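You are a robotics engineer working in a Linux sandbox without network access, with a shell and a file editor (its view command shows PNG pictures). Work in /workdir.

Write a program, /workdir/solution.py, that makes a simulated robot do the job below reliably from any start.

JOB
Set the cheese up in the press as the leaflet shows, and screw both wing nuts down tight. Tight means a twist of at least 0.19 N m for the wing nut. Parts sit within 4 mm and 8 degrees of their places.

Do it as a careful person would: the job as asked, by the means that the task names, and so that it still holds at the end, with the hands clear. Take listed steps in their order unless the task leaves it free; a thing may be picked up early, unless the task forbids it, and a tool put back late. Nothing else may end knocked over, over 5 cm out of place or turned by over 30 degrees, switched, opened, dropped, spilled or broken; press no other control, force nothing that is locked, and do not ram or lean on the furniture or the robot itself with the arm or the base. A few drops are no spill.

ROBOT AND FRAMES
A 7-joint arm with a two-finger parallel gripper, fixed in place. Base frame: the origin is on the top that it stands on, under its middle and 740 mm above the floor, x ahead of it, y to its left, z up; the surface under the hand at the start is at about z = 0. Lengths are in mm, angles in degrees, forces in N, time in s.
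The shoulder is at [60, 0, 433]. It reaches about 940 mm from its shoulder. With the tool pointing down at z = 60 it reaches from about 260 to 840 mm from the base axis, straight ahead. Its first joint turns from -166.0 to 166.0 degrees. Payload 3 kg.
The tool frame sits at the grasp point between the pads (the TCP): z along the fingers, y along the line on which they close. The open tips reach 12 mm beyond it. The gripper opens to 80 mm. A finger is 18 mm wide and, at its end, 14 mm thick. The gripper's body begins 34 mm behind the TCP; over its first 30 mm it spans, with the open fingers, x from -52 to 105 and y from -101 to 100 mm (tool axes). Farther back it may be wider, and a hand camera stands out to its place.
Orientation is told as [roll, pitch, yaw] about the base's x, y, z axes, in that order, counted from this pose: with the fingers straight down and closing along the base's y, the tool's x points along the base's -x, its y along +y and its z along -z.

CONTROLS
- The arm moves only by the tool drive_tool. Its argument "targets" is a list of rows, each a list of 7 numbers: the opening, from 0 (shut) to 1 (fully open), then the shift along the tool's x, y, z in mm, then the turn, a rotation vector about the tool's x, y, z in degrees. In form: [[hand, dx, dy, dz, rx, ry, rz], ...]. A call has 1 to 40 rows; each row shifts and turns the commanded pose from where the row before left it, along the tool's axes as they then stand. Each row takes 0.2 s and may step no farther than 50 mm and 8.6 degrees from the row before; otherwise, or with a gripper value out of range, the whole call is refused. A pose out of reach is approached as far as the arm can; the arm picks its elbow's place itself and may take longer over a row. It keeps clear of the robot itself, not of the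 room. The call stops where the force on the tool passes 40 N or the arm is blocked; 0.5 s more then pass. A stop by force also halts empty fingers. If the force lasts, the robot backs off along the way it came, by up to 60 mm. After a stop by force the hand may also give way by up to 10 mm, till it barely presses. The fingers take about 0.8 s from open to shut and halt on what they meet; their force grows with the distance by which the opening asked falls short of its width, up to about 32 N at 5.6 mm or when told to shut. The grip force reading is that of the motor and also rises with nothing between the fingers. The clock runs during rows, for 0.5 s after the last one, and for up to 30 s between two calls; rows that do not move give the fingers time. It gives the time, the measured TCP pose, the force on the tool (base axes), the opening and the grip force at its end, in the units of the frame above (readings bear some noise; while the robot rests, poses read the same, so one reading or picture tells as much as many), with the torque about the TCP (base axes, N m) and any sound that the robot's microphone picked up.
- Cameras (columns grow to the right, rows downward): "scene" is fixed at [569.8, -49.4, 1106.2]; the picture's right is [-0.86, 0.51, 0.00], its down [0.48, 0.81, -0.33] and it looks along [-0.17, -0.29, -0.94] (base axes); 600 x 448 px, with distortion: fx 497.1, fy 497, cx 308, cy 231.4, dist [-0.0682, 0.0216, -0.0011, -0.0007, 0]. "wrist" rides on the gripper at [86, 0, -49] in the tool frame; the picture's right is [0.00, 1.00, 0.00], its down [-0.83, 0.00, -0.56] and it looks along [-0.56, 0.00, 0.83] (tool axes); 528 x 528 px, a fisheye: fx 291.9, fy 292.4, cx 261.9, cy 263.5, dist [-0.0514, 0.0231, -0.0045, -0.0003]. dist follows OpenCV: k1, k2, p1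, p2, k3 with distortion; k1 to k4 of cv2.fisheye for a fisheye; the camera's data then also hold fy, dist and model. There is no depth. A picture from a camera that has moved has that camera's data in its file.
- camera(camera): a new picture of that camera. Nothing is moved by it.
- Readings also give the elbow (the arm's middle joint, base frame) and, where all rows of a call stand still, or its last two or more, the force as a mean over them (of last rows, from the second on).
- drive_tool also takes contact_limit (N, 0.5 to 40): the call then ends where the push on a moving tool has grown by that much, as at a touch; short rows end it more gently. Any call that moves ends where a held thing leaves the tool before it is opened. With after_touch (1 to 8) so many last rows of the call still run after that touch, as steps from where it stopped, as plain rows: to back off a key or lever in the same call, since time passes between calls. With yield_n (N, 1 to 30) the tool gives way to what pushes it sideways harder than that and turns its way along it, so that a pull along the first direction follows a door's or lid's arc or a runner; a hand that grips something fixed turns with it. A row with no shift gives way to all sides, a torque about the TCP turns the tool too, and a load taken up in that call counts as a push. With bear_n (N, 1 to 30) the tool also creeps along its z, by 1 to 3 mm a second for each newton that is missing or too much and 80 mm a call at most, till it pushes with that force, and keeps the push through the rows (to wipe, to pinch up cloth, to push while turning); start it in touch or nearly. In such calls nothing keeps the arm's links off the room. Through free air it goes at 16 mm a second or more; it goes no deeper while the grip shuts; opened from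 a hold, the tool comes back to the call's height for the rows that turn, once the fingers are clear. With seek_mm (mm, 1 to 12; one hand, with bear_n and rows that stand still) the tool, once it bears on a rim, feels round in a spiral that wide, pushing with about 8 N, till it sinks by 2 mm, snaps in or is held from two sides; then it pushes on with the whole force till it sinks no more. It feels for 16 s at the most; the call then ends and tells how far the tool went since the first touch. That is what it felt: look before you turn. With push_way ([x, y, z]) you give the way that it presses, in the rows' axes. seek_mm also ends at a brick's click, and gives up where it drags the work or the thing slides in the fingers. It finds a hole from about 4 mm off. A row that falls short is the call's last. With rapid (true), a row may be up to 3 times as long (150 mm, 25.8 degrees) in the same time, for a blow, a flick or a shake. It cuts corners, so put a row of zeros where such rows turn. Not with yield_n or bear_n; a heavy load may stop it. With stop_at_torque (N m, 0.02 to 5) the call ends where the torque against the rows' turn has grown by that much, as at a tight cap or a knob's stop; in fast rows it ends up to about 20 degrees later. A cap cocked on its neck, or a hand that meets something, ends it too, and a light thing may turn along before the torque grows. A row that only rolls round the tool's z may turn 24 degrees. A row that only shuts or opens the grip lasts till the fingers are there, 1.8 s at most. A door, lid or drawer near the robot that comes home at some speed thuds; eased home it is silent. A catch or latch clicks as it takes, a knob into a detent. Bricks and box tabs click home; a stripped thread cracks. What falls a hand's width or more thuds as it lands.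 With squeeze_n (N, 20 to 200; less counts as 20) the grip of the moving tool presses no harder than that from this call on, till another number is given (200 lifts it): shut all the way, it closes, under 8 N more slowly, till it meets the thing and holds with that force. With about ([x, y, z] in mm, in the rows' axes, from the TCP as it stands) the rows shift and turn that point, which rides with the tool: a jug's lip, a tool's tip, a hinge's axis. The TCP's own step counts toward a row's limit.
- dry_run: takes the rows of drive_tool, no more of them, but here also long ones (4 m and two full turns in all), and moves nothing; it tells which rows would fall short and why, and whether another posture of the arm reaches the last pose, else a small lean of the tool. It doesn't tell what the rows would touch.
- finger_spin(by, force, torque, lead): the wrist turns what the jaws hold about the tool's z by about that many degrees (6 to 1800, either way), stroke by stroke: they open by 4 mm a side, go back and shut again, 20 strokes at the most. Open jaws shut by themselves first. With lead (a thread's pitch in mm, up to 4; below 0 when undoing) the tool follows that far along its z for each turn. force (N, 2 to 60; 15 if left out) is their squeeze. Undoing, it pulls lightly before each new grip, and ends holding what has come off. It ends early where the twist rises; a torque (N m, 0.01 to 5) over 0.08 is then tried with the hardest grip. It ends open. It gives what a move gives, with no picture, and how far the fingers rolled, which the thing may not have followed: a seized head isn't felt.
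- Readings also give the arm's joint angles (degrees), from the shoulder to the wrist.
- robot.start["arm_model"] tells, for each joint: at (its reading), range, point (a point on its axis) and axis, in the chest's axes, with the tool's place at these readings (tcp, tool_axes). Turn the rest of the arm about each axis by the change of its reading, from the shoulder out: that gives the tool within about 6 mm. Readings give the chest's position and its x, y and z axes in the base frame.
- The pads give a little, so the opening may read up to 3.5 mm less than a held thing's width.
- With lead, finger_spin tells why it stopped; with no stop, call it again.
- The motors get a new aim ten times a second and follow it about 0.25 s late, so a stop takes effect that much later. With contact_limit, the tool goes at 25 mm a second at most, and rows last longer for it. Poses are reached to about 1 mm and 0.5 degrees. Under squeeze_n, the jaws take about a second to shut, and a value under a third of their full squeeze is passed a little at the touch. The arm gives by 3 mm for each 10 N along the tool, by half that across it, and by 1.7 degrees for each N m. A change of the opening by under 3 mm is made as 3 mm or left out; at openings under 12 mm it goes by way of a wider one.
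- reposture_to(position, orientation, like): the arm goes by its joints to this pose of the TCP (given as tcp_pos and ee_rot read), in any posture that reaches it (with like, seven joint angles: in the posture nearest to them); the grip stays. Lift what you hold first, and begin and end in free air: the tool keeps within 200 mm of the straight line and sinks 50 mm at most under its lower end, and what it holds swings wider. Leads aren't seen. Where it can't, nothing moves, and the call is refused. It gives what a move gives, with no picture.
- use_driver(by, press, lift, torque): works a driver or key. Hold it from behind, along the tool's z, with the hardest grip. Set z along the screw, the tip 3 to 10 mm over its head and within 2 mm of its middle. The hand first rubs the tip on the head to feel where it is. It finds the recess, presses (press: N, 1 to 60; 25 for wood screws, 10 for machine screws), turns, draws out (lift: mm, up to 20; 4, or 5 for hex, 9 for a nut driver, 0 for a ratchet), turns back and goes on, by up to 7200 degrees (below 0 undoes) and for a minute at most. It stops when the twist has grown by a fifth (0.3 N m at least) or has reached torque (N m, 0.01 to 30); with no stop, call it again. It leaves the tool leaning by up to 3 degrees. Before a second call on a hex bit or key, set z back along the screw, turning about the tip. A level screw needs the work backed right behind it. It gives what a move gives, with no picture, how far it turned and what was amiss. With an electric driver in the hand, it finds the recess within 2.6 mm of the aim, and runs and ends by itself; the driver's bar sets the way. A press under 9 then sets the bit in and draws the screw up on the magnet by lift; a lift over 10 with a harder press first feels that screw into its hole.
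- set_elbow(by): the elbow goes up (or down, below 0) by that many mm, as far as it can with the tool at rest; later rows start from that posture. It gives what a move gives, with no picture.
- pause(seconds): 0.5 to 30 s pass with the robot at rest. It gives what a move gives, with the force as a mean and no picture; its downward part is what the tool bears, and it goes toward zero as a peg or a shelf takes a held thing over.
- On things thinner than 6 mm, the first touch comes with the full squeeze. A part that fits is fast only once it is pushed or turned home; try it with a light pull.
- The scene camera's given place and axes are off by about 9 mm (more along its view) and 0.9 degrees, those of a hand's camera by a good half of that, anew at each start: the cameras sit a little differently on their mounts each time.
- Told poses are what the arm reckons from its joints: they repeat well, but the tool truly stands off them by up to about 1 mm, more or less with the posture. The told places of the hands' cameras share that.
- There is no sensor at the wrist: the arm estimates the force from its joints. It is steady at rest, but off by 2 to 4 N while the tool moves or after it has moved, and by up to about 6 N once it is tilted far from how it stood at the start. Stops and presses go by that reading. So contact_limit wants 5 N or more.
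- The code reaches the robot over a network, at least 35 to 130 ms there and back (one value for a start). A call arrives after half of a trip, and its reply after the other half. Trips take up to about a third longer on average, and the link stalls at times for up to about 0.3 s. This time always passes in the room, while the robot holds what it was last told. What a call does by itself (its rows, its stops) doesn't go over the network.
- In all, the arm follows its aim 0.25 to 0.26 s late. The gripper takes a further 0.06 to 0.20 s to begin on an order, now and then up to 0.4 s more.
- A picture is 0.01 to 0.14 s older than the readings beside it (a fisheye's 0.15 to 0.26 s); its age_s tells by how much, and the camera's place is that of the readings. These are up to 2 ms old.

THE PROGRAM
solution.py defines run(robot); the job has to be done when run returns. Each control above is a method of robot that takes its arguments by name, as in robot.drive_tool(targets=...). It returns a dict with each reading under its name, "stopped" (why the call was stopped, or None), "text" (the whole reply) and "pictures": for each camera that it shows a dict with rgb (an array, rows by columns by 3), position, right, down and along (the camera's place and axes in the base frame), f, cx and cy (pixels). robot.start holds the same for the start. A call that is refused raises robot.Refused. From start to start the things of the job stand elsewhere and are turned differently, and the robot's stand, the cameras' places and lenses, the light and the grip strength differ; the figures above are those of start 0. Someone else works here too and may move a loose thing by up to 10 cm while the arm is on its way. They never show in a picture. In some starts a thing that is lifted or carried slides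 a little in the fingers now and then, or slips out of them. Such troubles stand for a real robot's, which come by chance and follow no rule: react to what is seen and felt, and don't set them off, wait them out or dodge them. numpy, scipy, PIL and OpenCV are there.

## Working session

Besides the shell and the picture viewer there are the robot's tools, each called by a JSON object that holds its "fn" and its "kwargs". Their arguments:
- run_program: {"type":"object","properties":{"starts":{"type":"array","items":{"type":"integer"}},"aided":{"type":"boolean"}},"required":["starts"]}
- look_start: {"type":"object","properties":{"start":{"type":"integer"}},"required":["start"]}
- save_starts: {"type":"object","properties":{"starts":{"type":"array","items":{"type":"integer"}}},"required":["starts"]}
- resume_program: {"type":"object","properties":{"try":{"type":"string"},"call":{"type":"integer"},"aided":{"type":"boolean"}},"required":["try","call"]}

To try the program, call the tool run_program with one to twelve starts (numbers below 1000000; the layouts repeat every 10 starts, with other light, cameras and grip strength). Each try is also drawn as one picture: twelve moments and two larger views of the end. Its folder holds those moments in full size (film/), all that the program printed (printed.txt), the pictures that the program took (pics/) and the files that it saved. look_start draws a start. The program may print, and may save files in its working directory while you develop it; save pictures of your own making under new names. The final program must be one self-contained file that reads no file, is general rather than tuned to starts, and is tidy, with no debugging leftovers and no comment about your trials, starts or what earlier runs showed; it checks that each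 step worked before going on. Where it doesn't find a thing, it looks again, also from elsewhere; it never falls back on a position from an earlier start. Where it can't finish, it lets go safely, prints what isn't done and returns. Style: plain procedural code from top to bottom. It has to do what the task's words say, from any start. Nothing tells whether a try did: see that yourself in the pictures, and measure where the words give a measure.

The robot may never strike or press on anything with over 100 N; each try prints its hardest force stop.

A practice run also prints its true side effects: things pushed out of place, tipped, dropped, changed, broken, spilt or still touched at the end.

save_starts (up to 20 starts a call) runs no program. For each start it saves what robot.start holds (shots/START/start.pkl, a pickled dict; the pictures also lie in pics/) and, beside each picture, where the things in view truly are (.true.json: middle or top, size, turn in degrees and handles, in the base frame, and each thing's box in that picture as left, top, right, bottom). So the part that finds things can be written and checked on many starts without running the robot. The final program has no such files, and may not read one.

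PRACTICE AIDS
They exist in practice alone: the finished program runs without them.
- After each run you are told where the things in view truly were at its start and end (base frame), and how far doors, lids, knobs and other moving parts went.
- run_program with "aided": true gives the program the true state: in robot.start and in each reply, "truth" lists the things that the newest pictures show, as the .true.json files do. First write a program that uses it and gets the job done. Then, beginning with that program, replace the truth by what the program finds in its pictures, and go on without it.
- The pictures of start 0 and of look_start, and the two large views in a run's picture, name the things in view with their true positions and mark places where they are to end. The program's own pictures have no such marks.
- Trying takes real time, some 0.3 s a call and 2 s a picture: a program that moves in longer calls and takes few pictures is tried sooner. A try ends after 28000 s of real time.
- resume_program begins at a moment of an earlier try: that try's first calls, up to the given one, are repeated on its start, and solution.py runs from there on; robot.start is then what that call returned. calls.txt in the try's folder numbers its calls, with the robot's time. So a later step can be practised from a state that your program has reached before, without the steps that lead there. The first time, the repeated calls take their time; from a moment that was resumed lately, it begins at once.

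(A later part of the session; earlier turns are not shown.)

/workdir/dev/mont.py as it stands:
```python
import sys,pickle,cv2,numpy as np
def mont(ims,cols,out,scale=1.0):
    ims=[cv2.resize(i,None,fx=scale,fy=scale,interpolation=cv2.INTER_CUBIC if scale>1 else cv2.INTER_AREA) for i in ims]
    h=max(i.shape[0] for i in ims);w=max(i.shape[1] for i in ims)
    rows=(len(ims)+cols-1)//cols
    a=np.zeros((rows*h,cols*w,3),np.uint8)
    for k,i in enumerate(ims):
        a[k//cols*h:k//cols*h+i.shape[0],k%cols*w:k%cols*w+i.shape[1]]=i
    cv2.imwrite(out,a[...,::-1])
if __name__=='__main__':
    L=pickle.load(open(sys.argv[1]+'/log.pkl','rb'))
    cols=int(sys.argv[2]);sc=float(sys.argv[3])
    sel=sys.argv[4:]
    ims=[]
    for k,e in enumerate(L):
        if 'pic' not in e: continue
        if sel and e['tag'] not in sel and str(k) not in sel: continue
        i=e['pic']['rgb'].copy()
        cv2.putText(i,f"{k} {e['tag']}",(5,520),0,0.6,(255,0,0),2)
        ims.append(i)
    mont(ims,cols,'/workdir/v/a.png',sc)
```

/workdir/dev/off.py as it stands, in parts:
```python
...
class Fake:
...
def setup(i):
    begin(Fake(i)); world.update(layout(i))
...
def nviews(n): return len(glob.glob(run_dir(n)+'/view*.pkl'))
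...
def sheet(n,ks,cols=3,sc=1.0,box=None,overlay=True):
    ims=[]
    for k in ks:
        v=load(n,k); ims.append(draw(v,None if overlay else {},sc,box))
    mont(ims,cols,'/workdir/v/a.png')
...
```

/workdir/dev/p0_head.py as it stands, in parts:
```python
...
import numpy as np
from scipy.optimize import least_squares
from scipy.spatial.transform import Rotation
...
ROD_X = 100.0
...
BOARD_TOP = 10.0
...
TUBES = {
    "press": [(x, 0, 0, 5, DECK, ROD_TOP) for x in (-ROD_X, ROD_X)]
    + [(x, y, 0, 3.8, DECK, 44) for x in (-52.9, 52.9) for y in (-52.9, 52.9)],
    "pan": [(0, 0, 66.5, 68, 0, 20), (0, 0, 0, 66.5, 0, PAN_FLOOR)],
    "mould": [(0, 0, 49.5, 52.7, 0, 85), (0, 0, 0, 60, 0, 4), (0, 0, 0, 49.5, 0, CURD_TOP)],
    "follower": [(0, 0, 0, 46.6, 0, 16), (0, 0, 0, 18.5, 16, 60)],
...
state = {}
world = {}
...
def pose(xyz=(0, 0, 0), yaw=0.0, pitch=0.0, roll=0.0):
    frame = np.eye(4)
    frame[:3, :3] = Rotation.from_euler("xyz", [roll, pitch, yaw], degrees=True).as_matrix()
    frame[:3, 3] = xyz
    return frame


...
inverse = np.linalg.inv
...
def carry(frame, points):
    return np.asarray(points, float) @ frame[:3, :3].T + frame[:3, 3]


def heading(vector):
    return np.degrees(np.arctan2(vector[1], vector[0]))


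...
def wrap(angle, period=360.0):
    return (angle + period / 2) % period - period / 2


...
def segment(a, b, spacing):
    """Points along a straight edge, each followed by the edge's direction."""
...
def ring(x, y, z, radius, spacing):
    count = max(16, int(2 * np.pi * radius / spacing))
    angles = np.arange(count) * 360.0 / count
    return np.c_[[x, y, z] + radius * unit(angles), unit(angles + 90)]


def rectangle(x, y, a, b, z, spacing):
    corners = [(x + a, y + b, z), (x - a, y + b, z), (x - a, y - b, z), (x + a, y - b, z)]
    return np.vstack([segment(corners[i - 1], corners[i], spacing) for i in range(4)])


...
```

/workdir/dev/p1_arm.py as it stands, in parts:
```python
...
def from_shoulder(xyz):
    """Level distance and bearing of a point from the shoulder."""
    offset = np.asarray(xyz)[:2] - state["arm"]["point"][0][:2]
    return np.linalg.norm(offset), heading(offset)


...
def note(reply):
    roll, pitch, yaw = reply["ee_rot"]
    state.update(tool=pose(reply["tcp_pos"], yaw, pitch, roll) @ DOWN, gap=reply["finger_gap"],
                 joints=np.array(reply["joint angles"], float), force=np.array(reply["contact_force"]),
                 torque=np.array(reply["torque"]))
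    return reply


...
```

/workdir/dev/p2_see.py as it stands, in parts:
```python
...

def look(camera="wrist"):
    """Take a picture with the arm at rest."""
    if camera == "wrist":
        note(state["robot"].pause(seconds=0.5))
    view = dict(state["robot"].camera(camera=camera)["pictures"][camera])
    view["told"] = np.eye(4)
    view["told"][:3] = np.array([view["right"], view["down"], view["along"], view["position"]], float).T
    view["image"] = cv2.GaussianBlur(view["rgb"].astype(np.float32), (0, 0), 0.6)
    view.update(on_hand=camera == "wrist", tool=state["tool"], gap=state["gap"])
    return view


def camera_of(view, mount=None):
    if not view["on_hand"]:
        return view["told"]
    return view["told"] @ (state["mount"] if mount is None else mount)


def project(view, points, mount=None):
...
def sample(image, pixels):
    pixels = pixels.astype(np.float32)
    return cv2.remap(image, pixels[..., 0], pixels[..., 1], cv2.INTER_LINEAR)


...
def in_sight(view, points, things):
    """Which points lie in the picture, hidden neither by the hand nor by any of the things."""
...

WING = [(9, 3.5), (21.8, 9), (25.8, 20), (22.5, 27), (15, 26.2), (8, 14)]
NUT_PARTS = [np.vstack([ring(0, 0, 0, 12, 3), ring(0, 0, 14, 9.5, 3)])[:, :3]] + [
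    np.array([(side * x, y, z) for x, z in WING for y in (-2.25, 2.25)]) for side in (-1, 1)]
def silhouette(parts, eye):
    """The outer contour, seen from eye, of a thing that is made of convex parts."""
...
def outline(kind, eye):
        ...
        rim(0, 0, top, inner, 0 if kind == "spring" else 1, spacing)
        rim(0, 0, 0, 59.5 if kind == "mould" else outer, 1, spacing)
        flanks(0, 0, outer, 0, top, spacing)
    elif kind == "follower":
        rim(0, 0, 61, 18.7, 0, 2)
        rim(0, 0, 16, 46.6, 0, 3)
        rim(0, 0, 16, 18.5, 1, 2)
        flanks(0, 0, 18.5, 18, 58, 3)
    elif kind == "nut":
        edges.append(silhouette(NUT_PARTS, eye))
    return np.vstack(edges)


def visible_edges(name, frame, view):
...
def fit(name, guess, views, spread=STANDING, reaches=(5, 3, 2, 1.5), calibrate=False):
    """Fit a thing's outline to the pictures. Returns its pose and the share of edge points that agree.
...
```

{"fn": "resume_program", "kwargs": {"try": "015_start7", "call": 534, "aided": true}}

```text
start 7: the program ran to its end; ended at 763 s after 71 calls; force stops 0; side effects: none; picture: runs/017_start7/film.png
truly, at the start (base frame, mm): press base middle [541.0, -78.0, 110.0], turned -178.0 degrees; whey pan middle [813.0, -90.0, 10.0], turned 159.0 degrees; cheese mould middle [683.0, 132.0, 43.0], turned -170.0 degrees; wooden follower middle [899.0, 144.0, 30.0], turned 180.0 degrees; press bar middle [249.0, -173.0, 12.0], turned -177.0 degrees; press spring middle [387.0, 94.0, 28.0], turned -180.0 degrees; press spring middle [307.0, 94.0, 28.0], turned -180.0 degrees; wing nut middle [392.0, 159.0, 24.0], turned -180.0 degrees; wing nut middle [302.0, 159.0, 24.0], turned -180.0 degrees; peg board middle [347.0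, 124.0, 10.0], turned -180.0 degrees
truly, at the end (base frame, mm): press base middle [541.0, -61.0, 110.0], turned 173.0 degrees; whey pan middle [543.0, -60.0, 42.0], turned 139.0 degrees; cheese mould middle [542.0, -60.0, 78.0], turned 152.0 degrees; wooden follower middle [544.0, -60.0, 118.0], turned -152.0 degrees; press bar middle [541.0, -62.0, 160.0], turned -7.0 degrees; press spring middle [640.0, -73.0, 190.0], turned -23.0 degrees; press spring middle [442.0, -49.0, 190.0], turned -27.0 degrees; wing nut middle [640.0, -74.0, 223.0], turned 173.0 degrees; wing nut middle [441.0, -48.0, 223.0], turned 144.0 degrees; leaflet middle [815.0, -314.0, 133.0], turned -179.0 degrees; peg board middle [347.0, 124.0, 10.0], turned -180.0 degrees
[540.0, -78.0]), ('wing ', -177.0, [640.0, -74.0])]
hand 159.1 T [0.24 0.21 0.21] F [ 0.8 -1.5  0.9] gap 21.1  [('press', -178.0, [540.0, -78.0]), ('wing ', -177.0, [640.0, -74.0])]
hand 156.1 T [0.27 0.05 0.23] F [ 0.5 -3.4  2. ] gap 20.9  [('press', -178.0, [540.0, -78.0]), ('wing ', -177.0, [640.0, -74.0])]
hand 153.1 T [0.36 0.08 0.28] F [ 0.8 -3.5  1. ] gap 20.6  [('press', -178.0, [540.0, -78.0]), ('wing ', -177.0, [640.0, -74.0])]
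hand 149.9 T [ 0.12 -0.02  0.29] F [ 1.2 -0.6  1.1] gap 20.4  [('press', -178.0, [540.0, -78.0]), ('wing ', -177.0, [640.0, -74.0])]
hand 147.3 T [ 0.18 -0.06  0.57] F [ 1.5 -0.9  1.2] gap 20.4  [('press', -178.0, [540.0, -78.0]), ('wing ', -177.0, [640.0, -74.0])]
hand 144.6 T [0.15 0.1  0.76] F [ 1.9 -2.1  2.2] gap 20.4  [('press', -178.0, [540.0, -78.0]), ('wing ', -178.0, [640.0, -74.0])]
hand 142.4 T [0.09 0.07 1.3 ] F [ 1.4 -3.1  0.9] gap 20.6  [('press', -178.0, [540.0, -78.0]), ('wing ', -178.0, [640.0, -74.0])]
hand 140.7 T [0.12 0.19 1.97] F [ 1.5 -3.2  1. ] gap 21.1  [('press', -178.0, [540.0, -78.0]), ('wing ', -178.0, [640.0, -74.0])]
hand 137.5 T [0.16 0.03 1.71] F [-0.6 -5.2  2.1] gap 21.1  [('press', 180.0, [539.0, -75.0]), ('wing ', 180.0, [639.0, -75.0])]
hand 133.6 T [0.27 0.27 1.25] F [-1.6 -4.6  1.7] gap 21.4  [('press', 175.0, [539.0, -67.0]), ('wing ', 176.0, [639.0, -75.0])]
hand 130.7 T [0.21 0.03 1.5 ] F [-1.2 -3.   2.4] gap 21.4  [('press', 173.0, [541.0, -61.0]), ('wing ', 173.0, [640.0, -74.0])]
open: t=748.7 p=[640.3, -74.1, 225.2] rot=[-0.1, 0.1, 129.0] F=[1.6, -3.2, 2.1] T=[0.25, 0.09, 0.34] gap=64.3 gf=0.1 q=[-17.3, 23.7, 10.1, 119.9, -6.8, 36.8, -131.6] 
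   TRUTH press base [541.0, -61.0, 110.0] 173.0 0 [0.0, 220.0]
   TRUTH wing nut [640.0, -74.0, 223.0] 173.0 0 [209.0, 236.0]
   TRUTH wing nut [441.0, -48.0, 223.0] 144.0 0 [209.0, 236.0]
regrip: t=755.5 p=[640.5, -74.1, 224.5] rot=[-0.3, 0.2, 172.9] F=[0.9, -0.2, 1.3] T=[-0.02, 0.03, -0.05] gap=20.4 gf=40.0 q=[-25.5, 24.6, 18.2, 119.8, -12.0, 37.1, -172.2] 
hand 170.2 T [0.01 0.11 0.07] F [ 1.2 -1.4 -0.2] gap 20.4 STOP [('press', 173.0, [541.0, -61.0]), ('wing ', 173.0, [640.0, -74.0])]
open: t=759.5 p=[640.5, -74.1, 224.4] rot=[-0.2, 0.2, 170.3] F=[1.5, -1.1, -0.3] T=[0.03, 0.11, 0.1] gap=64.1 gf=0.1 q=[-25.0, 24.6, 17.8, 119.8, -11.8, 37.0, -169.6] 
   TRUTH press base [541.0, -61.0, 110.0] 173.0 0 [0.0, 220.0]
   TRUTH wing nut [640.0, -74.0, 223.0] 173.0 0 [209.0, 236.0]
   TRUTH wing nut [441.0, -48.0, 223.0] 144.0 0 [209.0, 236.0]
```

```bash
cd /workdir/dev; cat ../runs/017*/printed.txt | grep -v "swing" | cut -c1-250 | head -100; python3 -c "
from off import *
n=nviews(17); sheet(17,[0,1,2,4,n-4,n-3,n-2,n-1],4,0.8,overlay=False)"
```

```text
start: t=706.4 p=[641.1, -74.0, 225.6] rot=[-0.1, 0.1, 23.6] F=[4.4, 1.1, 2.5] T=[-0.19, 0.05, 0.07] gap=20.4 gf=40.2 q=[-1.9, 23.5, -5.3, 119.6, 3.3, 37.1, -33.1] 
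-156.0 [209.0, 236.0]
gripped: t=720.6 p=[640.2, -74.2, 225.3] rot=[0.0, 0.2, -156.0] F=[0.3, -1.6, 2.2] T=[-0.09, -0.03, -0.11] gap=20.4 gf=40.5 q=[-29.7, 25.2, 22.5, 119.6, -15.3, 37.6, -201.0] 
hand 189.5 T [-0.2   0.2   0.24] F [ 2.5 -0.1  0. ] gap 20.4  [('press', -178.0, [540.0, -78.0]), ('wing ', -169.0, [640.0, -74.0])]
hand 174.5 T [-0.12  0.29  0.25] F [ 1.5 -0.3  0.2] gap 20.6  [('press', -178.0, [540.0, -78.0]), ('wing ', -177.0, [640.0, -74.0])]
hand 159.1 T [0.24 0.21 0.21] F [ 0.8 -1.5  0.9] gap 21.1  [('press', -178.0, [540.0, -78.0]), ('wing ', -177.0, [640.0, -74.0])]
hand 156.1 T [0.27 0.05 0.23] F [ 0.5 -3.4  2. ] gap 20.9  [('press', -178.0, [540.0, -78.0]), ('wing ', -177.0, [640.0, -74.0])]
hand 153.1 T [0.36 0.08 0.28] F [ 0.8 -3.5  1. ] gap 20.6  [('press', -178.0, [540.0, -78.0]), ('wing ', -177.0, [640.0, -74.0])]
hand 149.9 T [ 0.12 -0.02  0.29] F [ 1.2 -0.6  1.1] gap 20.4  [('press', -178.0, [540.0, -78.0]), ('wing ', -177.0, [640.0, -74.0])]
hand 147.3 T [ 0.18 -0.06  0.57] F [ 1.5 -0.9  1.2] gap 20.4  [('press', -178.0, [540.0, -78.0]), ('wing ', -177.0, [640.0, -74.0])]
hand 144.6 T [0.15 0.1  0.76] F [ 1.9 -2.1  2.2] gap 20.4  [('press', -178.0, [540.0, -78.0]), ('wing ', -178.0, [640.0, -74.0])]
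hand 142.4 T [0.09 0.07 1.3 ] F [ 1.4 -3.1  0.9] gap 20.6  [('press', -178.0, [540.0, -78.0]), ('wing ', -178.0, [640.0, -74.0])]
hand 140.7 T [0.12 0.19 1.97] F [ 1.5 -3.2  1. ] gap 21.1  [('press', -178.0, [540.0, -78.0]), ('wing ', -178.0, [640.0, -74.0])]
hand 137.5 T [0.16 0.03 1.71] F [-0.6 -5.2  2.1] gap 21.1  [('press', 180.0, [539.0, -75.0]), ('wing ', 180.0, [639.0, -75.0])]
hand 133.6 T [0.27 0.27 1.25] F [-1.6 -4.6  1.7] gap 21.4  [('press', 175.0, [539.0, -67.0]), ('wing ', 176.0, [639.0, -75.0])]
hand 130.7 T [0.21 0.03 1.5 ] F [-1.2 -3.   2.4] gap 21.4  [('press', 173.0, [541.0, -61.0]), ('wing ', 173.0, [640.0, -74.0])]
open: t=748.7 p=[640.3, -74.1, 225.2] rot=[-0.1, 0.1, 129.0] F=[1.6, -3.2, 2.1] T=[0.25, 0.09, 0.34] gap=64.3 gf=0.1 q=[-17.3, 23.7, 10.1, 119.9, -6.8, 36.8, -131.6] 
   TRUTH press base [541.0, -61.0, 110.0] 173.0 0 [0.0, 220.0]
   TRUTH wing nut [640.0, -74.0, 223.0] 173.0 0 [209.0, 236.0]
   TRUTH wing nut [441.0, -48.0, 223.0] 144.0 0 [209.0, 236.0]
regrip: t=755.5 p=[640.5, -74.1, 224.5] rot=[-0.3, 0.2, 172.9] F=[0.9, -0.2, 1.3] T=[-0.02, 0.03, -0.05] gap=20.4 gf=40.0 q=[-25.5, 24.6, 18.2, 119.8, -12.0, 37.1, -172.2] 
hand 170.2 T [0.01 0.11 0.07] F [ 1.2 -1.4 -0.2] gap 20.4 STOP [('press', 173.0, [541.0, -61.0]), ('wing ', 173.0, [640.0, -74.0])]
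open: t=759.5 p=[640.5, -74.1, 224.4] rot=[-0.2, 0.2, 170.3] F=[1.5, -1.1, -0.3] T=[0.03, 0.11, 0.1] gap=64.1 gf=0.1 q=[-25.0, 24.6, 17.8, 119.8, -11.8, 37.0, -169.6] 
   TRUTH press base [541.0, -61.0, 110.0] 173.0 0 [0.0, 220.0]
   TRUTH wing nut [640.0, -74.0, 223.0] 173.0 0 [209.0, 236.0]
   TRUTH wing nut [441.0, -48.0, 223.0] 144.0 0 [209.0, 236.0]
```

View /workdir/v/a.png

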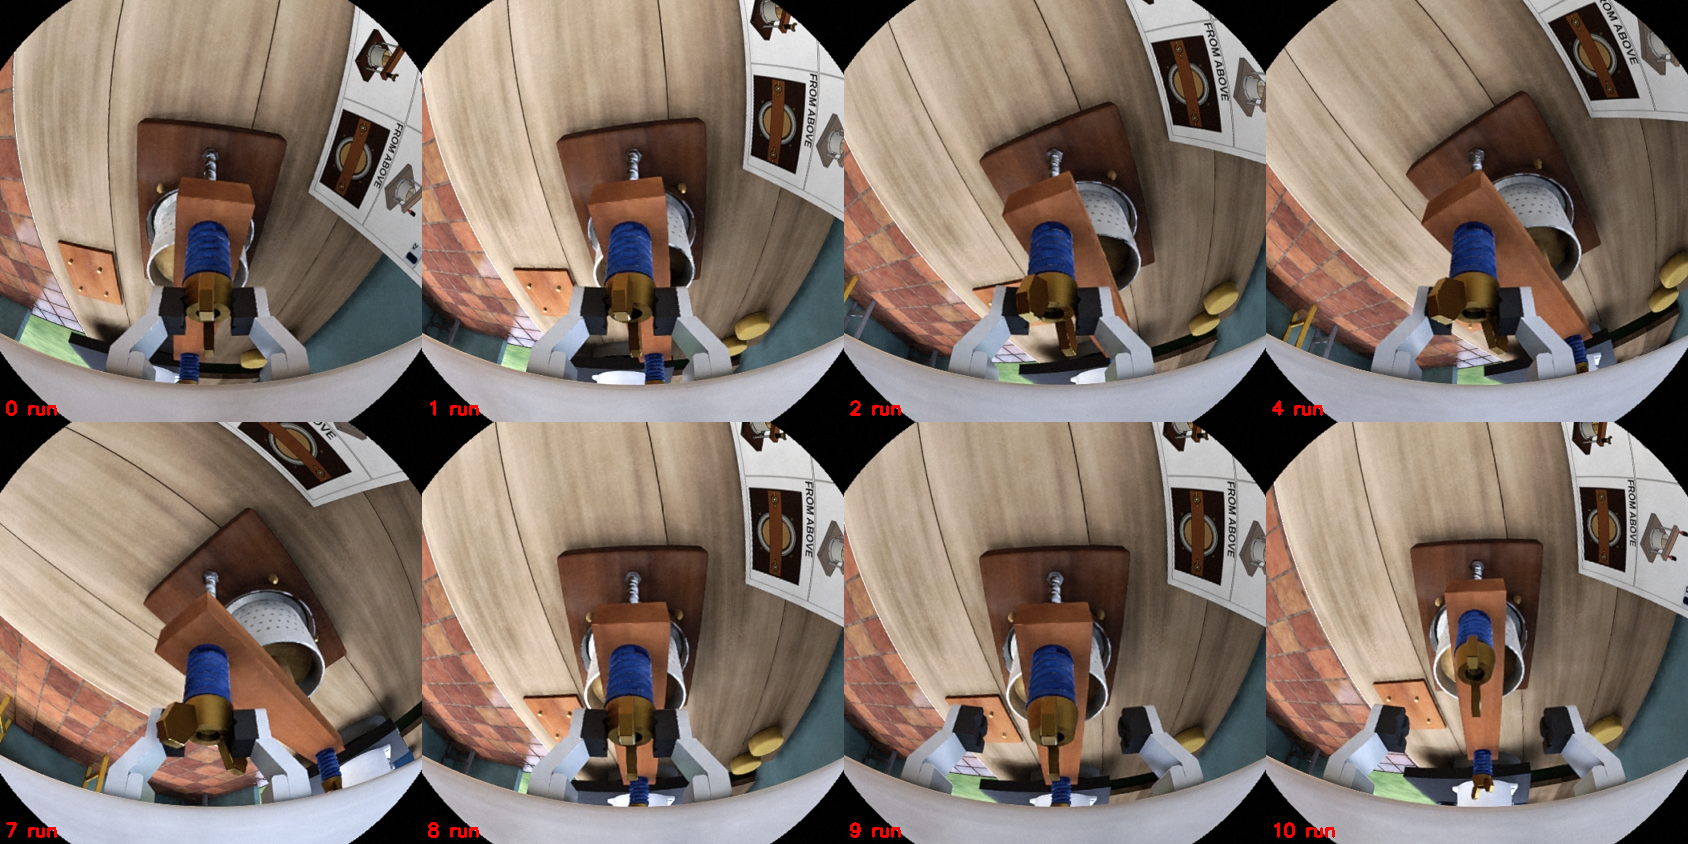

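```bash
cd /workdir/dev; python3 - <<'E'
from off import *
ims=[];ims2=[]
for i in range(10):
    s=Fake(i+10*(i%2)).start
    ims.append(cv2.resize(s['pictures']['scene']['rgb'],None,fx=.8,fy=.8,interpolation=cv2.INTER_AREA))
    ims2.append(cv2.resize(s['pictures']['wrist']['rgb'],None,fx=.65,fy=.65,interpolation=cv2.INTER_AREA))
    setup(i); P=world['press'][:3,3]; d,b=from_shoulder(P); F=pose([P[0],P[1],0],b+wrap(heading(world['press'][:3,0])-b,180))
    print(i,s['tcp_pos'],s['ee_rot'],'press d %.0f b %.0f rel %.0f'%(d,b,heading(F[:3,0])-b),' '.join('%s(%.0f,%.0f)'%(n[:4],*carry(inverse(F),f[:3,3])[:2]) for n,f in world.items() if n in('pan','mould','follower','bar','board','leaflet')))
mont(ims,4,'/workdir/v/a.png'); mont(ims2,5,'/workdir/v/b.png')
E
```

```text
0 [301.2, -395.6, 304.6] [0.0, 0.0, 0.1] press d 522 b -56 rel 14 pan(230,-12) moul(171,176) foll(326,199) bar(-328,-78) boar(-263,165) leaf(201,-258)
1 [472.0, -112.8, 337.2] [0.0, 0.0, 0.0] press d 508 b -55 rel 12 pan(241,-24) moul(123,192) foll(342,142) bar(-307,-49) boar(-254,172)
2 [446.7, -332.5, 329.7] [0.0, 0.0, 0.0] press d 492 b -8 rel -2 pan(236,44) moul(120,251) foll(317,262) bar(-302,-147) boar(-286,104)
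3 [454.6, -307.3, 264.3] [0.0, 0.0, 0.1] press d 498 b -42 rel -7 pan(268,-51) moul(133,196) foll(290,156) bar(-280,-100) boar(-285,106)
4 [169.6, -396.9, 320.1] [0.0, 0.0, 0.0] press d 525 b -57 rel 3 pan(271,22) moul(94,237) foll(302,217) bar(-285,-110) boar(-299,114)
5 [291.5, -372.6, 283.1] [0.0, 0.0, 0.0] press d 525 b -17 rel 19 pan(220,-25) moul(114,192) foll(319,153) bar(-345,-20)
6 [485.1, -1.8, 341.7] [0.0, 0.0, 0.0] press d 504 b -15 rel 21 pan(267,-41) moul(140,199) foll(319,133) bar(-334,-12) boar(-198,246) leaf(142,-290)
7 [443.7, -115.0, 317.3] [0.0, 0.2, 0.0] press d 487 b -9 rel 11 pan(271,-21) moul(149,205) foll(366,209) bar(-295,-85) boar(-187,209)
8 [513.2, 224.1, 345.8] [0.0, 0.0, 0.0] press d 510 b 6 rel -8 pan(238,-14) moul(120,190) foll(313,192) bar(-317,-157) boar(-292,100)
9 [481.2, 62.5, 270.5] [0.0, 0.0, 0.0] press d 485 b -7 rel 9 pan(220,5) moul(180,196) foll(368,16) bar(-317,-96) leaf(196,-219) boar(-241,113)
```

View /workdir/v/a.png

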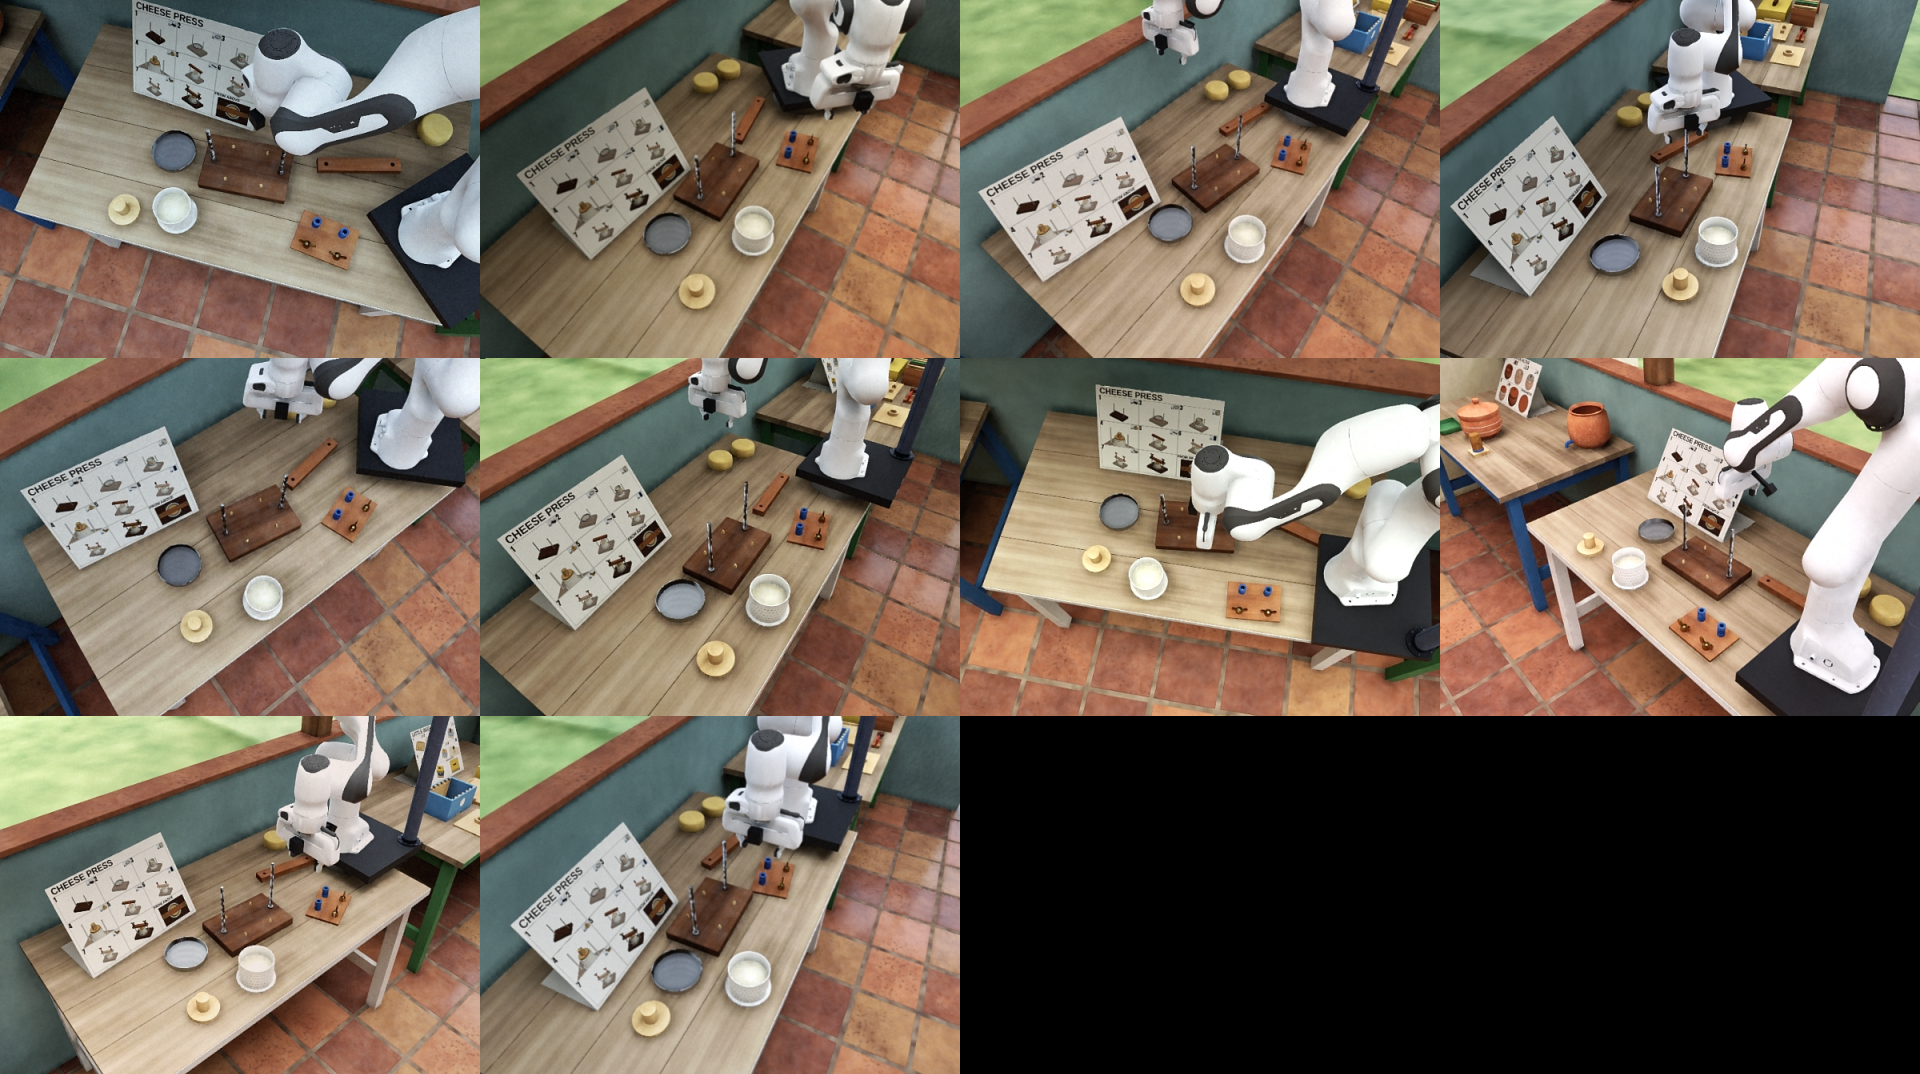

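View /workdir/v/b.png

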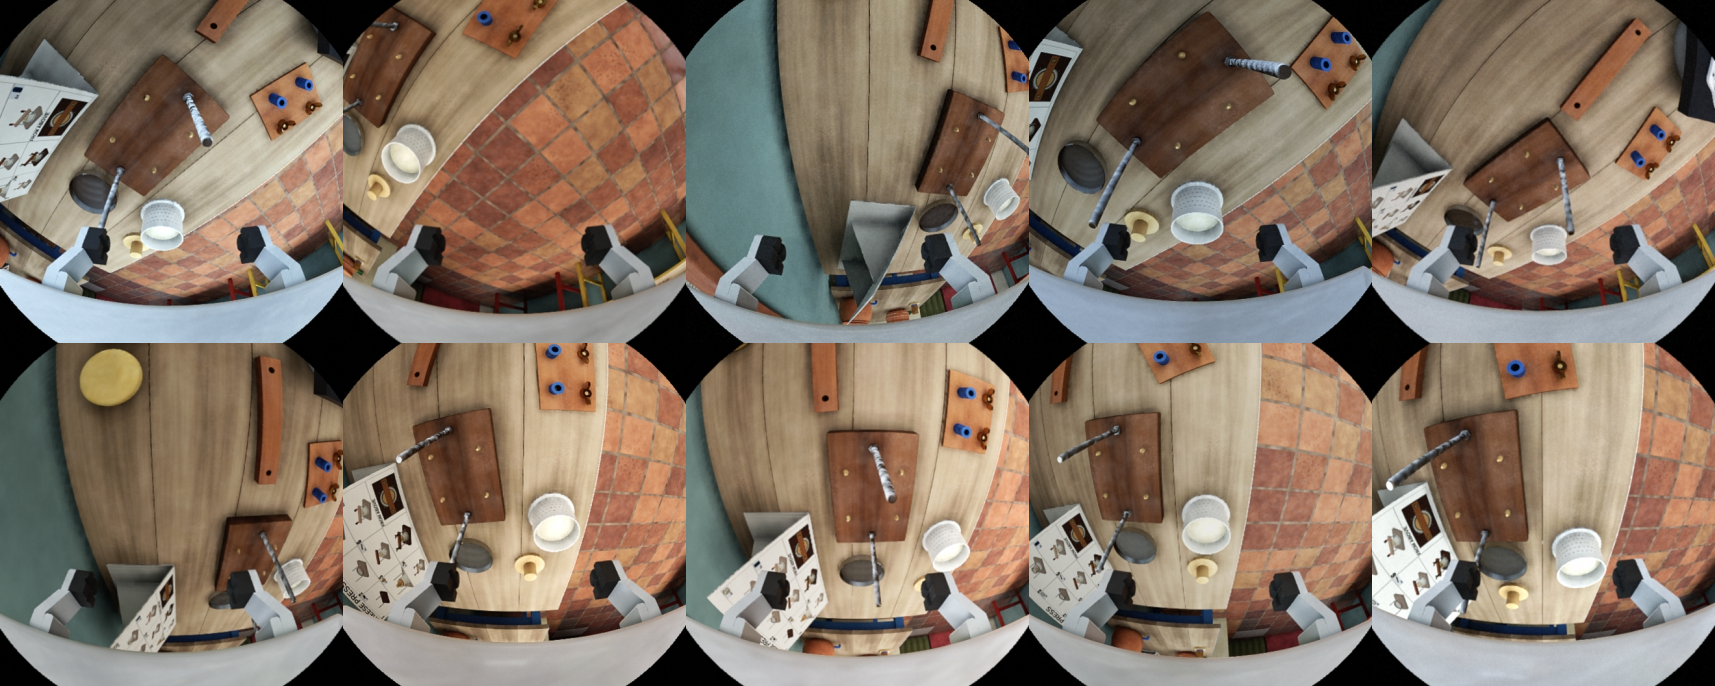

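```bash
cd /workdir/dev; python3 - <<'E'
s=open('p2_see.py').read()
old=s[s.index('def look(camera="wrist"):'):s.index("def camera_of")]
new='''def view_of(reply, camera):
    view = dict(reply["pictures"][camera])
    view["told"] = np.eye(4)
    view["told"][:3] = np.array([view["right"], view["down"], view["along"], view["position"]], float).T
    view["image"] = cv2.GaussianBlur(view["rgb"].astype(np.float32), (0, 0), 0.6)
    view.update(on_hand=camera == "wrist", tool=state["tool"], gap=state["gap"])
    return view


def look(camera="wrist"):
    """Take a picture with the arm at rest."""
    note(state["robot"].pause(seconds=0.5))
    return view_of(state["robot"].camera(camera=camera), camera)


'''
s=s.replace(old,new)
s=s.replace('''    elif kind == "nut":
        edges.append(silhouette(NUT_PARTS, eye))
''','''    elif kind == "nut":
        edges.append(silhouette(NUT_PARTS, eye))
    elif kind == "leaflet":
        edges += [segment(a, b, 10) for a, b in zip(LEAFLET, np.roll(LEAFLET, 1, 0))]
''')
s=s.replace('WING = [','LEAFLET = np.array([(-210, -96, 0), (210, -96, 0), (210, 96, 265), (-210, 96, 265)])\nWING = [')
open('p2_see.py','w').write(s)
E
cat > p3_find.py <<'E'
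# ---------------------------------------------------------------- finding

def stencil(kind):
    """The level edges by which a thing is searched for, the cell size of the search and the turns to try."""
    if kind == "press":
        pins = [ring(x, y, 38, 3.5, 1.5) for x, y, *_ in TUBES[kind][2:]]
        return [rectangle(0, 0, 129.3, 84.5, 31, 3), rectangle(0, 0, 129.3, 84.5, 0, 6)], 4, range(0, 180, 3)
    if kind == "bar":
        return [rectangle(0, 0, 124.8, 20.8, 24, 4)] + [ring(x, 0, 24, 6, 1) for x in (-ROD_X, ROD_X)], 2.5, range(0, 180, 2)
    if kind == "board":
        return [rectangle(0, 0, 85, 60, BOARD_TOP - 2, 3)], 3, range(0, 180, 3)
    if kind == "leaflet":
        return [segment(*LEAFLET[:2], 5), segment(*LEAFLET[2:], 5)], 6, range(0, 360, 2)
    if kind == "nut":
        return [ring(0, 0, 14, 9.5, 2), ring(0, 0, 0, 12, 3)] + [rectangle(x, 0, 7, 2.3, 22, 1.5) for x in (-19, 19)], 1, range(0, 180, 8)
    rings = {"pan": [(20, 67.5)], "mould": [(85, 52), (0, 59.5)], "follower": [(16, 46.6), (61, 18.7)],
             "spring": [(36, 12), (36, 6.4)]}[kind]
    return [ring(0, 0, z, radius, radius / 16) for z, radius in rings], min(2.5, rings[0][1] / 10), [0]


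def edge_map(view, points, cell):
    """The picture's edges on a level grid of points, as complex numbers whose angle is twice the normal's."""
    pixels = project(view, points)
    seen = cv2.erode(in_sight(view, points, {}).astype(np.uint8), np.ones((5, 5)))
    image = cv2.GaussianBlur(sample(view["image"], pixels), (0, 0), 0.8)
    slope = cv2.Sobel(image, -1, 1, 0) + 1j * cv2.Sobel(image, -1, 0, 1)
    return seen * (slope ** 2).sum(2) / ((abs(slope) ** 2).sum(2) + 80.0 ** 2)


def search(kind, views, around, radius, count=4):
    """The likeliest poses of a thing that stands at the height of around and within radius of it."""
    edges, cell, turns = stencil(kind)
    edges = np.vstack(edges)
    half = int((radius + abs(edges[:, :2]).max()) / cell) + 3
    size = cv2.getOptimalDFTSize(2 * half)
    steps = (np.arange(size) - half) * cell
    grid = np.stack(np.broadcast_arrays(steps, steps[:, None], 0), -1)
    layers = {z: fft2(sum(edge_map(view, grid + around + (0, 0, z), cell) for view in views).astype(np.complex64))
              for z in set(edges[:, 2])}
    best, best_turn = np.zeros((size, size)), np.zeros((size, size))
    for turn in turns:
        spots = np.round(carry(pose(yaw=turn), edges[:, :3]) / cell).astype(int)
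        normals = -((edges[:, 3] + 1j * edges[:, 4]) * np.exp(1j * np.radians(turn))) ** 2
        total = 0
        for z, layer in layers.items():
            marks, mine = np.zeros((size, size), np.complex64), edges[:, 2] == z
            np.add.at(marks, (spots[mine, 1], spots[mine, 0]), normals[mine])
            total = total + layer * fft2(marks).conj()
        score = ifft2(total).real / len(edges)
        best_turn[score > best] = turn
        best = np.maximum(best, score)
    best[np.linalg.norm(grid, axis=2) > radius] = 0
    poses = []
    for _ in range(count):
        spot = np.unravel_index(best.argmax(), best.shape)
        poses.append((pose(grid[spot] + around, best_turn[spot]), best[spot]))
        best[np.linalg.norm(grid - grid[spot], axis=2) < 10 * cell] = 0
    return poses


E
sed -i 's/^from scipy.optimize/from scipy.fft import fft2, ifft2\nfrom scipy.optimize/' p0_head.py
cat > t2.py <<'E'
from off import *
for i in range(20):
    setup(i); T=dict(world); world.clear(); world['stand']=pose()
    for cam in ('scene','wrist'):
        v=view_of(state['robot'].start,cam); t=time.time()
        C=search('press',[v],np.array([450.,-100,0]),600); t=time.time()-t
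        out=[]
        for f,sc in C:
            g,s=fit('press',f,[v],reaches=(5,3,2))
            out.append('%.2f/%.2f n%d e%.0f'%(sc,s,len(visible_edges('press',g,v)),np.linalg.norm(g[:2,3]-T['press'][:2,3])))
        print(i,cam,'%.1fs'%t,out)
E
python3 t2.py
```

```text
0 scene 0.3s ['0.53/0.41 n265 e386', '0.52/0.54 n259 e9', '0.51/0.35 n264 e392', '0.49/0.46 n264 e225']
0 wrist 0.5s ['0.48/0.63 n241 e4', '0.40/0.28 n247 e189', '0.37/0.36 n180 e256', '0.35/0.44 n144 e265']
1 scene 0.3s ['0.53/0.69 n262 e11', '0.49/0.43 n263 e204', '0.45/0.27 n264 e205', '0.41/0.41 n252 e251']
1 wrist 0.4s ['0.58/0.48 n255 e15', '0.38/0.24 n253 e197', '0.38/0.26 n246 e248', '0.34/0.29 n217 e269']
2 scene 0.3s ['0.62/0.79 n250 e28', '0.44/0.42 n261 e419', '0.44/0.47 n255 e380', '0.44/0.45 n257 e386']
2 wrist 0.4s ['0.59/0.76 n234 e5', '0.40/0.38 n253 e321', '0.39/0.30 n222 e41', '0.38/0.51 n187 e371']
3 scene 0.3s ['0.54/0.30 n263 e214', '0.51/0.58 n261 e25', '0.45/0.39 n264 e213', '0.45/0.40 n262 e290']
3 wrist 0.4s ['0.59/0.81 n259 e3', '0.47/0.27 n252 e186', '0.37/0.20 n253 e176', '0.35/0.46 n218 e212']
4 scene 0.3s ['0.55/0.76 n262 e16', '0.52/0.42 n264 e447', '0.52/0.43 n264 e412', '0.51/0.42 n264 e419']
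4 wrist 0.4s ['0.58/0.60 n247 e3', '0.38/0.18 n229 e279', '0.34/0.33 n245 e200', '0.32/0.33 n221 e393']
5 scene 0.2s ['0.53/0.82 n264 e9', '0.46/0.41 n258 e311', '0.45/0.47 n94 e654', '0.43/0.43 n237 e335']
5 wrist 0.4s ['0.57/0.78 n191 e3', '0.37/0.23 n254 e411', '0.36/0.41 n234 e366', '0.36/0.23 n209 e270']
6 scene 0.2s ['0.60/0.41 n263 e355', '0.47/0.48 n167 e585', '0.45/0.24 n266 e303', '0.43/0.32 n265 e370']
6 wrist 0.4s ['0.60/0.60 n249 e12', '0.43/0.50 n234 e510', '0.40/0.26 n249 e250', '0.39/0.27 n251 e232']
7 scene 0.2s ['0.62/0.86 n266 e10', '0.51/0.35 n219 e293', '0.49/0.30 n265 e450', '0.47/0.39 n261 e290']
7 wrist 0.4s ['0.62/0.60 n230 e4', '0.50/0.35 n253 e342', '0.46/0.51 n160 e275', '0.42/0.58 n217 e520']
8 scene 0.2s ['0.57/0.50 n249 e33', '0.45/0.40 n246 e527', '0.39/0.27 n246 e572', '0.39/0.35 n251 e479']
8 wrist 0.4s ['0.57/0.64 n245 e5', '0.43/0.32 n254 e218', '0.36/0.33 n252 e231', '0.36/0.27 n259 e206']
9 scene 0.3s ['0.56/0.68 n261 e16', '0.43/0.21 n245 e267', '0.42/0.49 n77 e553', '0.41/0.36 n253 e251']
9 wrist 0.4s ['0.51/0.45 n219 e15', '0.38/0.30 n245 e234', '0.36/0.41 n145 e274', '0.36/0.41 n209 e53']
10 scene 0.3s ['0.60/0.72 n264 e11', '0.46/0.38 n264 e223', '0.44/0.41 n263 e572', '0.42/0.26 n266 e442']
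10 wrist 0.4s ['0.55/0.67 n245 e7', '0.36/0.28 n241 e251', '0.35/0.36 n221 e291', '0.34/0.24 n236 e267']
11 scene 0.3s ['0.49/0.62 n250 e20', '0.48/0.33 n259 e430', '0.48/0.33 n260 e405', '0.47/0.45 n253 e409']
11 wrist 0.5s ['0.46/0.33 n259 e208', '0.41/0.25 n256 e196', '0.40/0.35 n247 e410', '0.39/0.32 n251 e221']
12 scene 0.3s ['0.62/0.52 n261 e29', '0.50/0.45 n265 e229', '0.47/0.35 n262 e377', '0.45/0.40 n261 e484']
12 wrist 0.4s ['0.50/0.73 n257 e1', '0.39/0.28 n220 e207', '0.33/0.52 n231 e474', '0.31/0.28 n234 e202']
13 scene 0.3s ['0.53/0.57 n247 e26', '0.49/0.40 n247 e354', '0.48/0.39 n251 e345', '0.48/0.45 n227 e479']
13 wrist 0.4s ['0.50/0.47 n254 e5', '0.33/0.27 n231 e180', '0.31/0.28 n258 e50', '0.30/0.29 n171 e282']
14 scene 0.3s ['0.49/0.82 n260 e13', '0.40/0.28 n264 e242', '0.37/0.29 n264 e247', '0.35/0.31 n267 e313']
14 wrist 0.4s ['0.48/0.72 n251 e9', '0.36/0.32 n180 e285', '0.34/0.29 n259 e176', '0.32/0.27 n245 e200']
15 scene 0.3s ['0.57/0.58 n250 e17', '0.49/0.40 n252 e226', '0.47/0.43 n255 e232', '0.47/0.45 n252 e406']
15 wrist 0.4s ['0.46/0.76 n152 e7', '0.38/0.36 n177 e380', '0.38/0.18 n227 e408', '0.38/0.28 n245 e362']
16 scene 0.3s ['0.60/0.72 n260 e9', '0.53/0.37 n236 e356', '0.49/0.09 n96 e602', '0.49/0.35 n240 e284']
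16 wrist 0.4s ['0.58/0.55 n181 e8', '0.38/0.28 n205 e343', '0.33/0.35 n193 e469', '0.32/0.37 n174 e38']
17 scene 0.3s ['0.58/0.53 n249 e36', '0.37/0.42 n245 e145', '0.36/0.40 n250 e267', '0.36/0.38 n249 e227']
17 wrist 0.4s ['0.55/0.66 n258 e5', '0.38/0.21 n239 e291', '0.38/0.32 n218 e441', '0.36/0.30 n237 e198']
18 scene 0.3s ['0.61/0.61 n263 e25', '0.53/0.27 n264 e411', '0.49/0.23 n266 e242', '0.46/0.36 n229 e403']
18 wrist 0.4s ['0.40/0.33 n239 e456', '0.38/0.41 n254 e473', '0.38/0.35 n216 e396', '0.37/0.48 n252 e424']
19 scene 0.3s ['0.56/0.68 n250 e10', '0.47/0.42 n254 e282', '0.44/0.30 n256 e249', '0.42/0.39 n253 e227']
19 wrist 0.4s ['0.50/0.58 n220 e4', '0.48/0.41 n198 e480', '0.42/0.26 n233 e300', '0.40/0.31 n223 e362']
```

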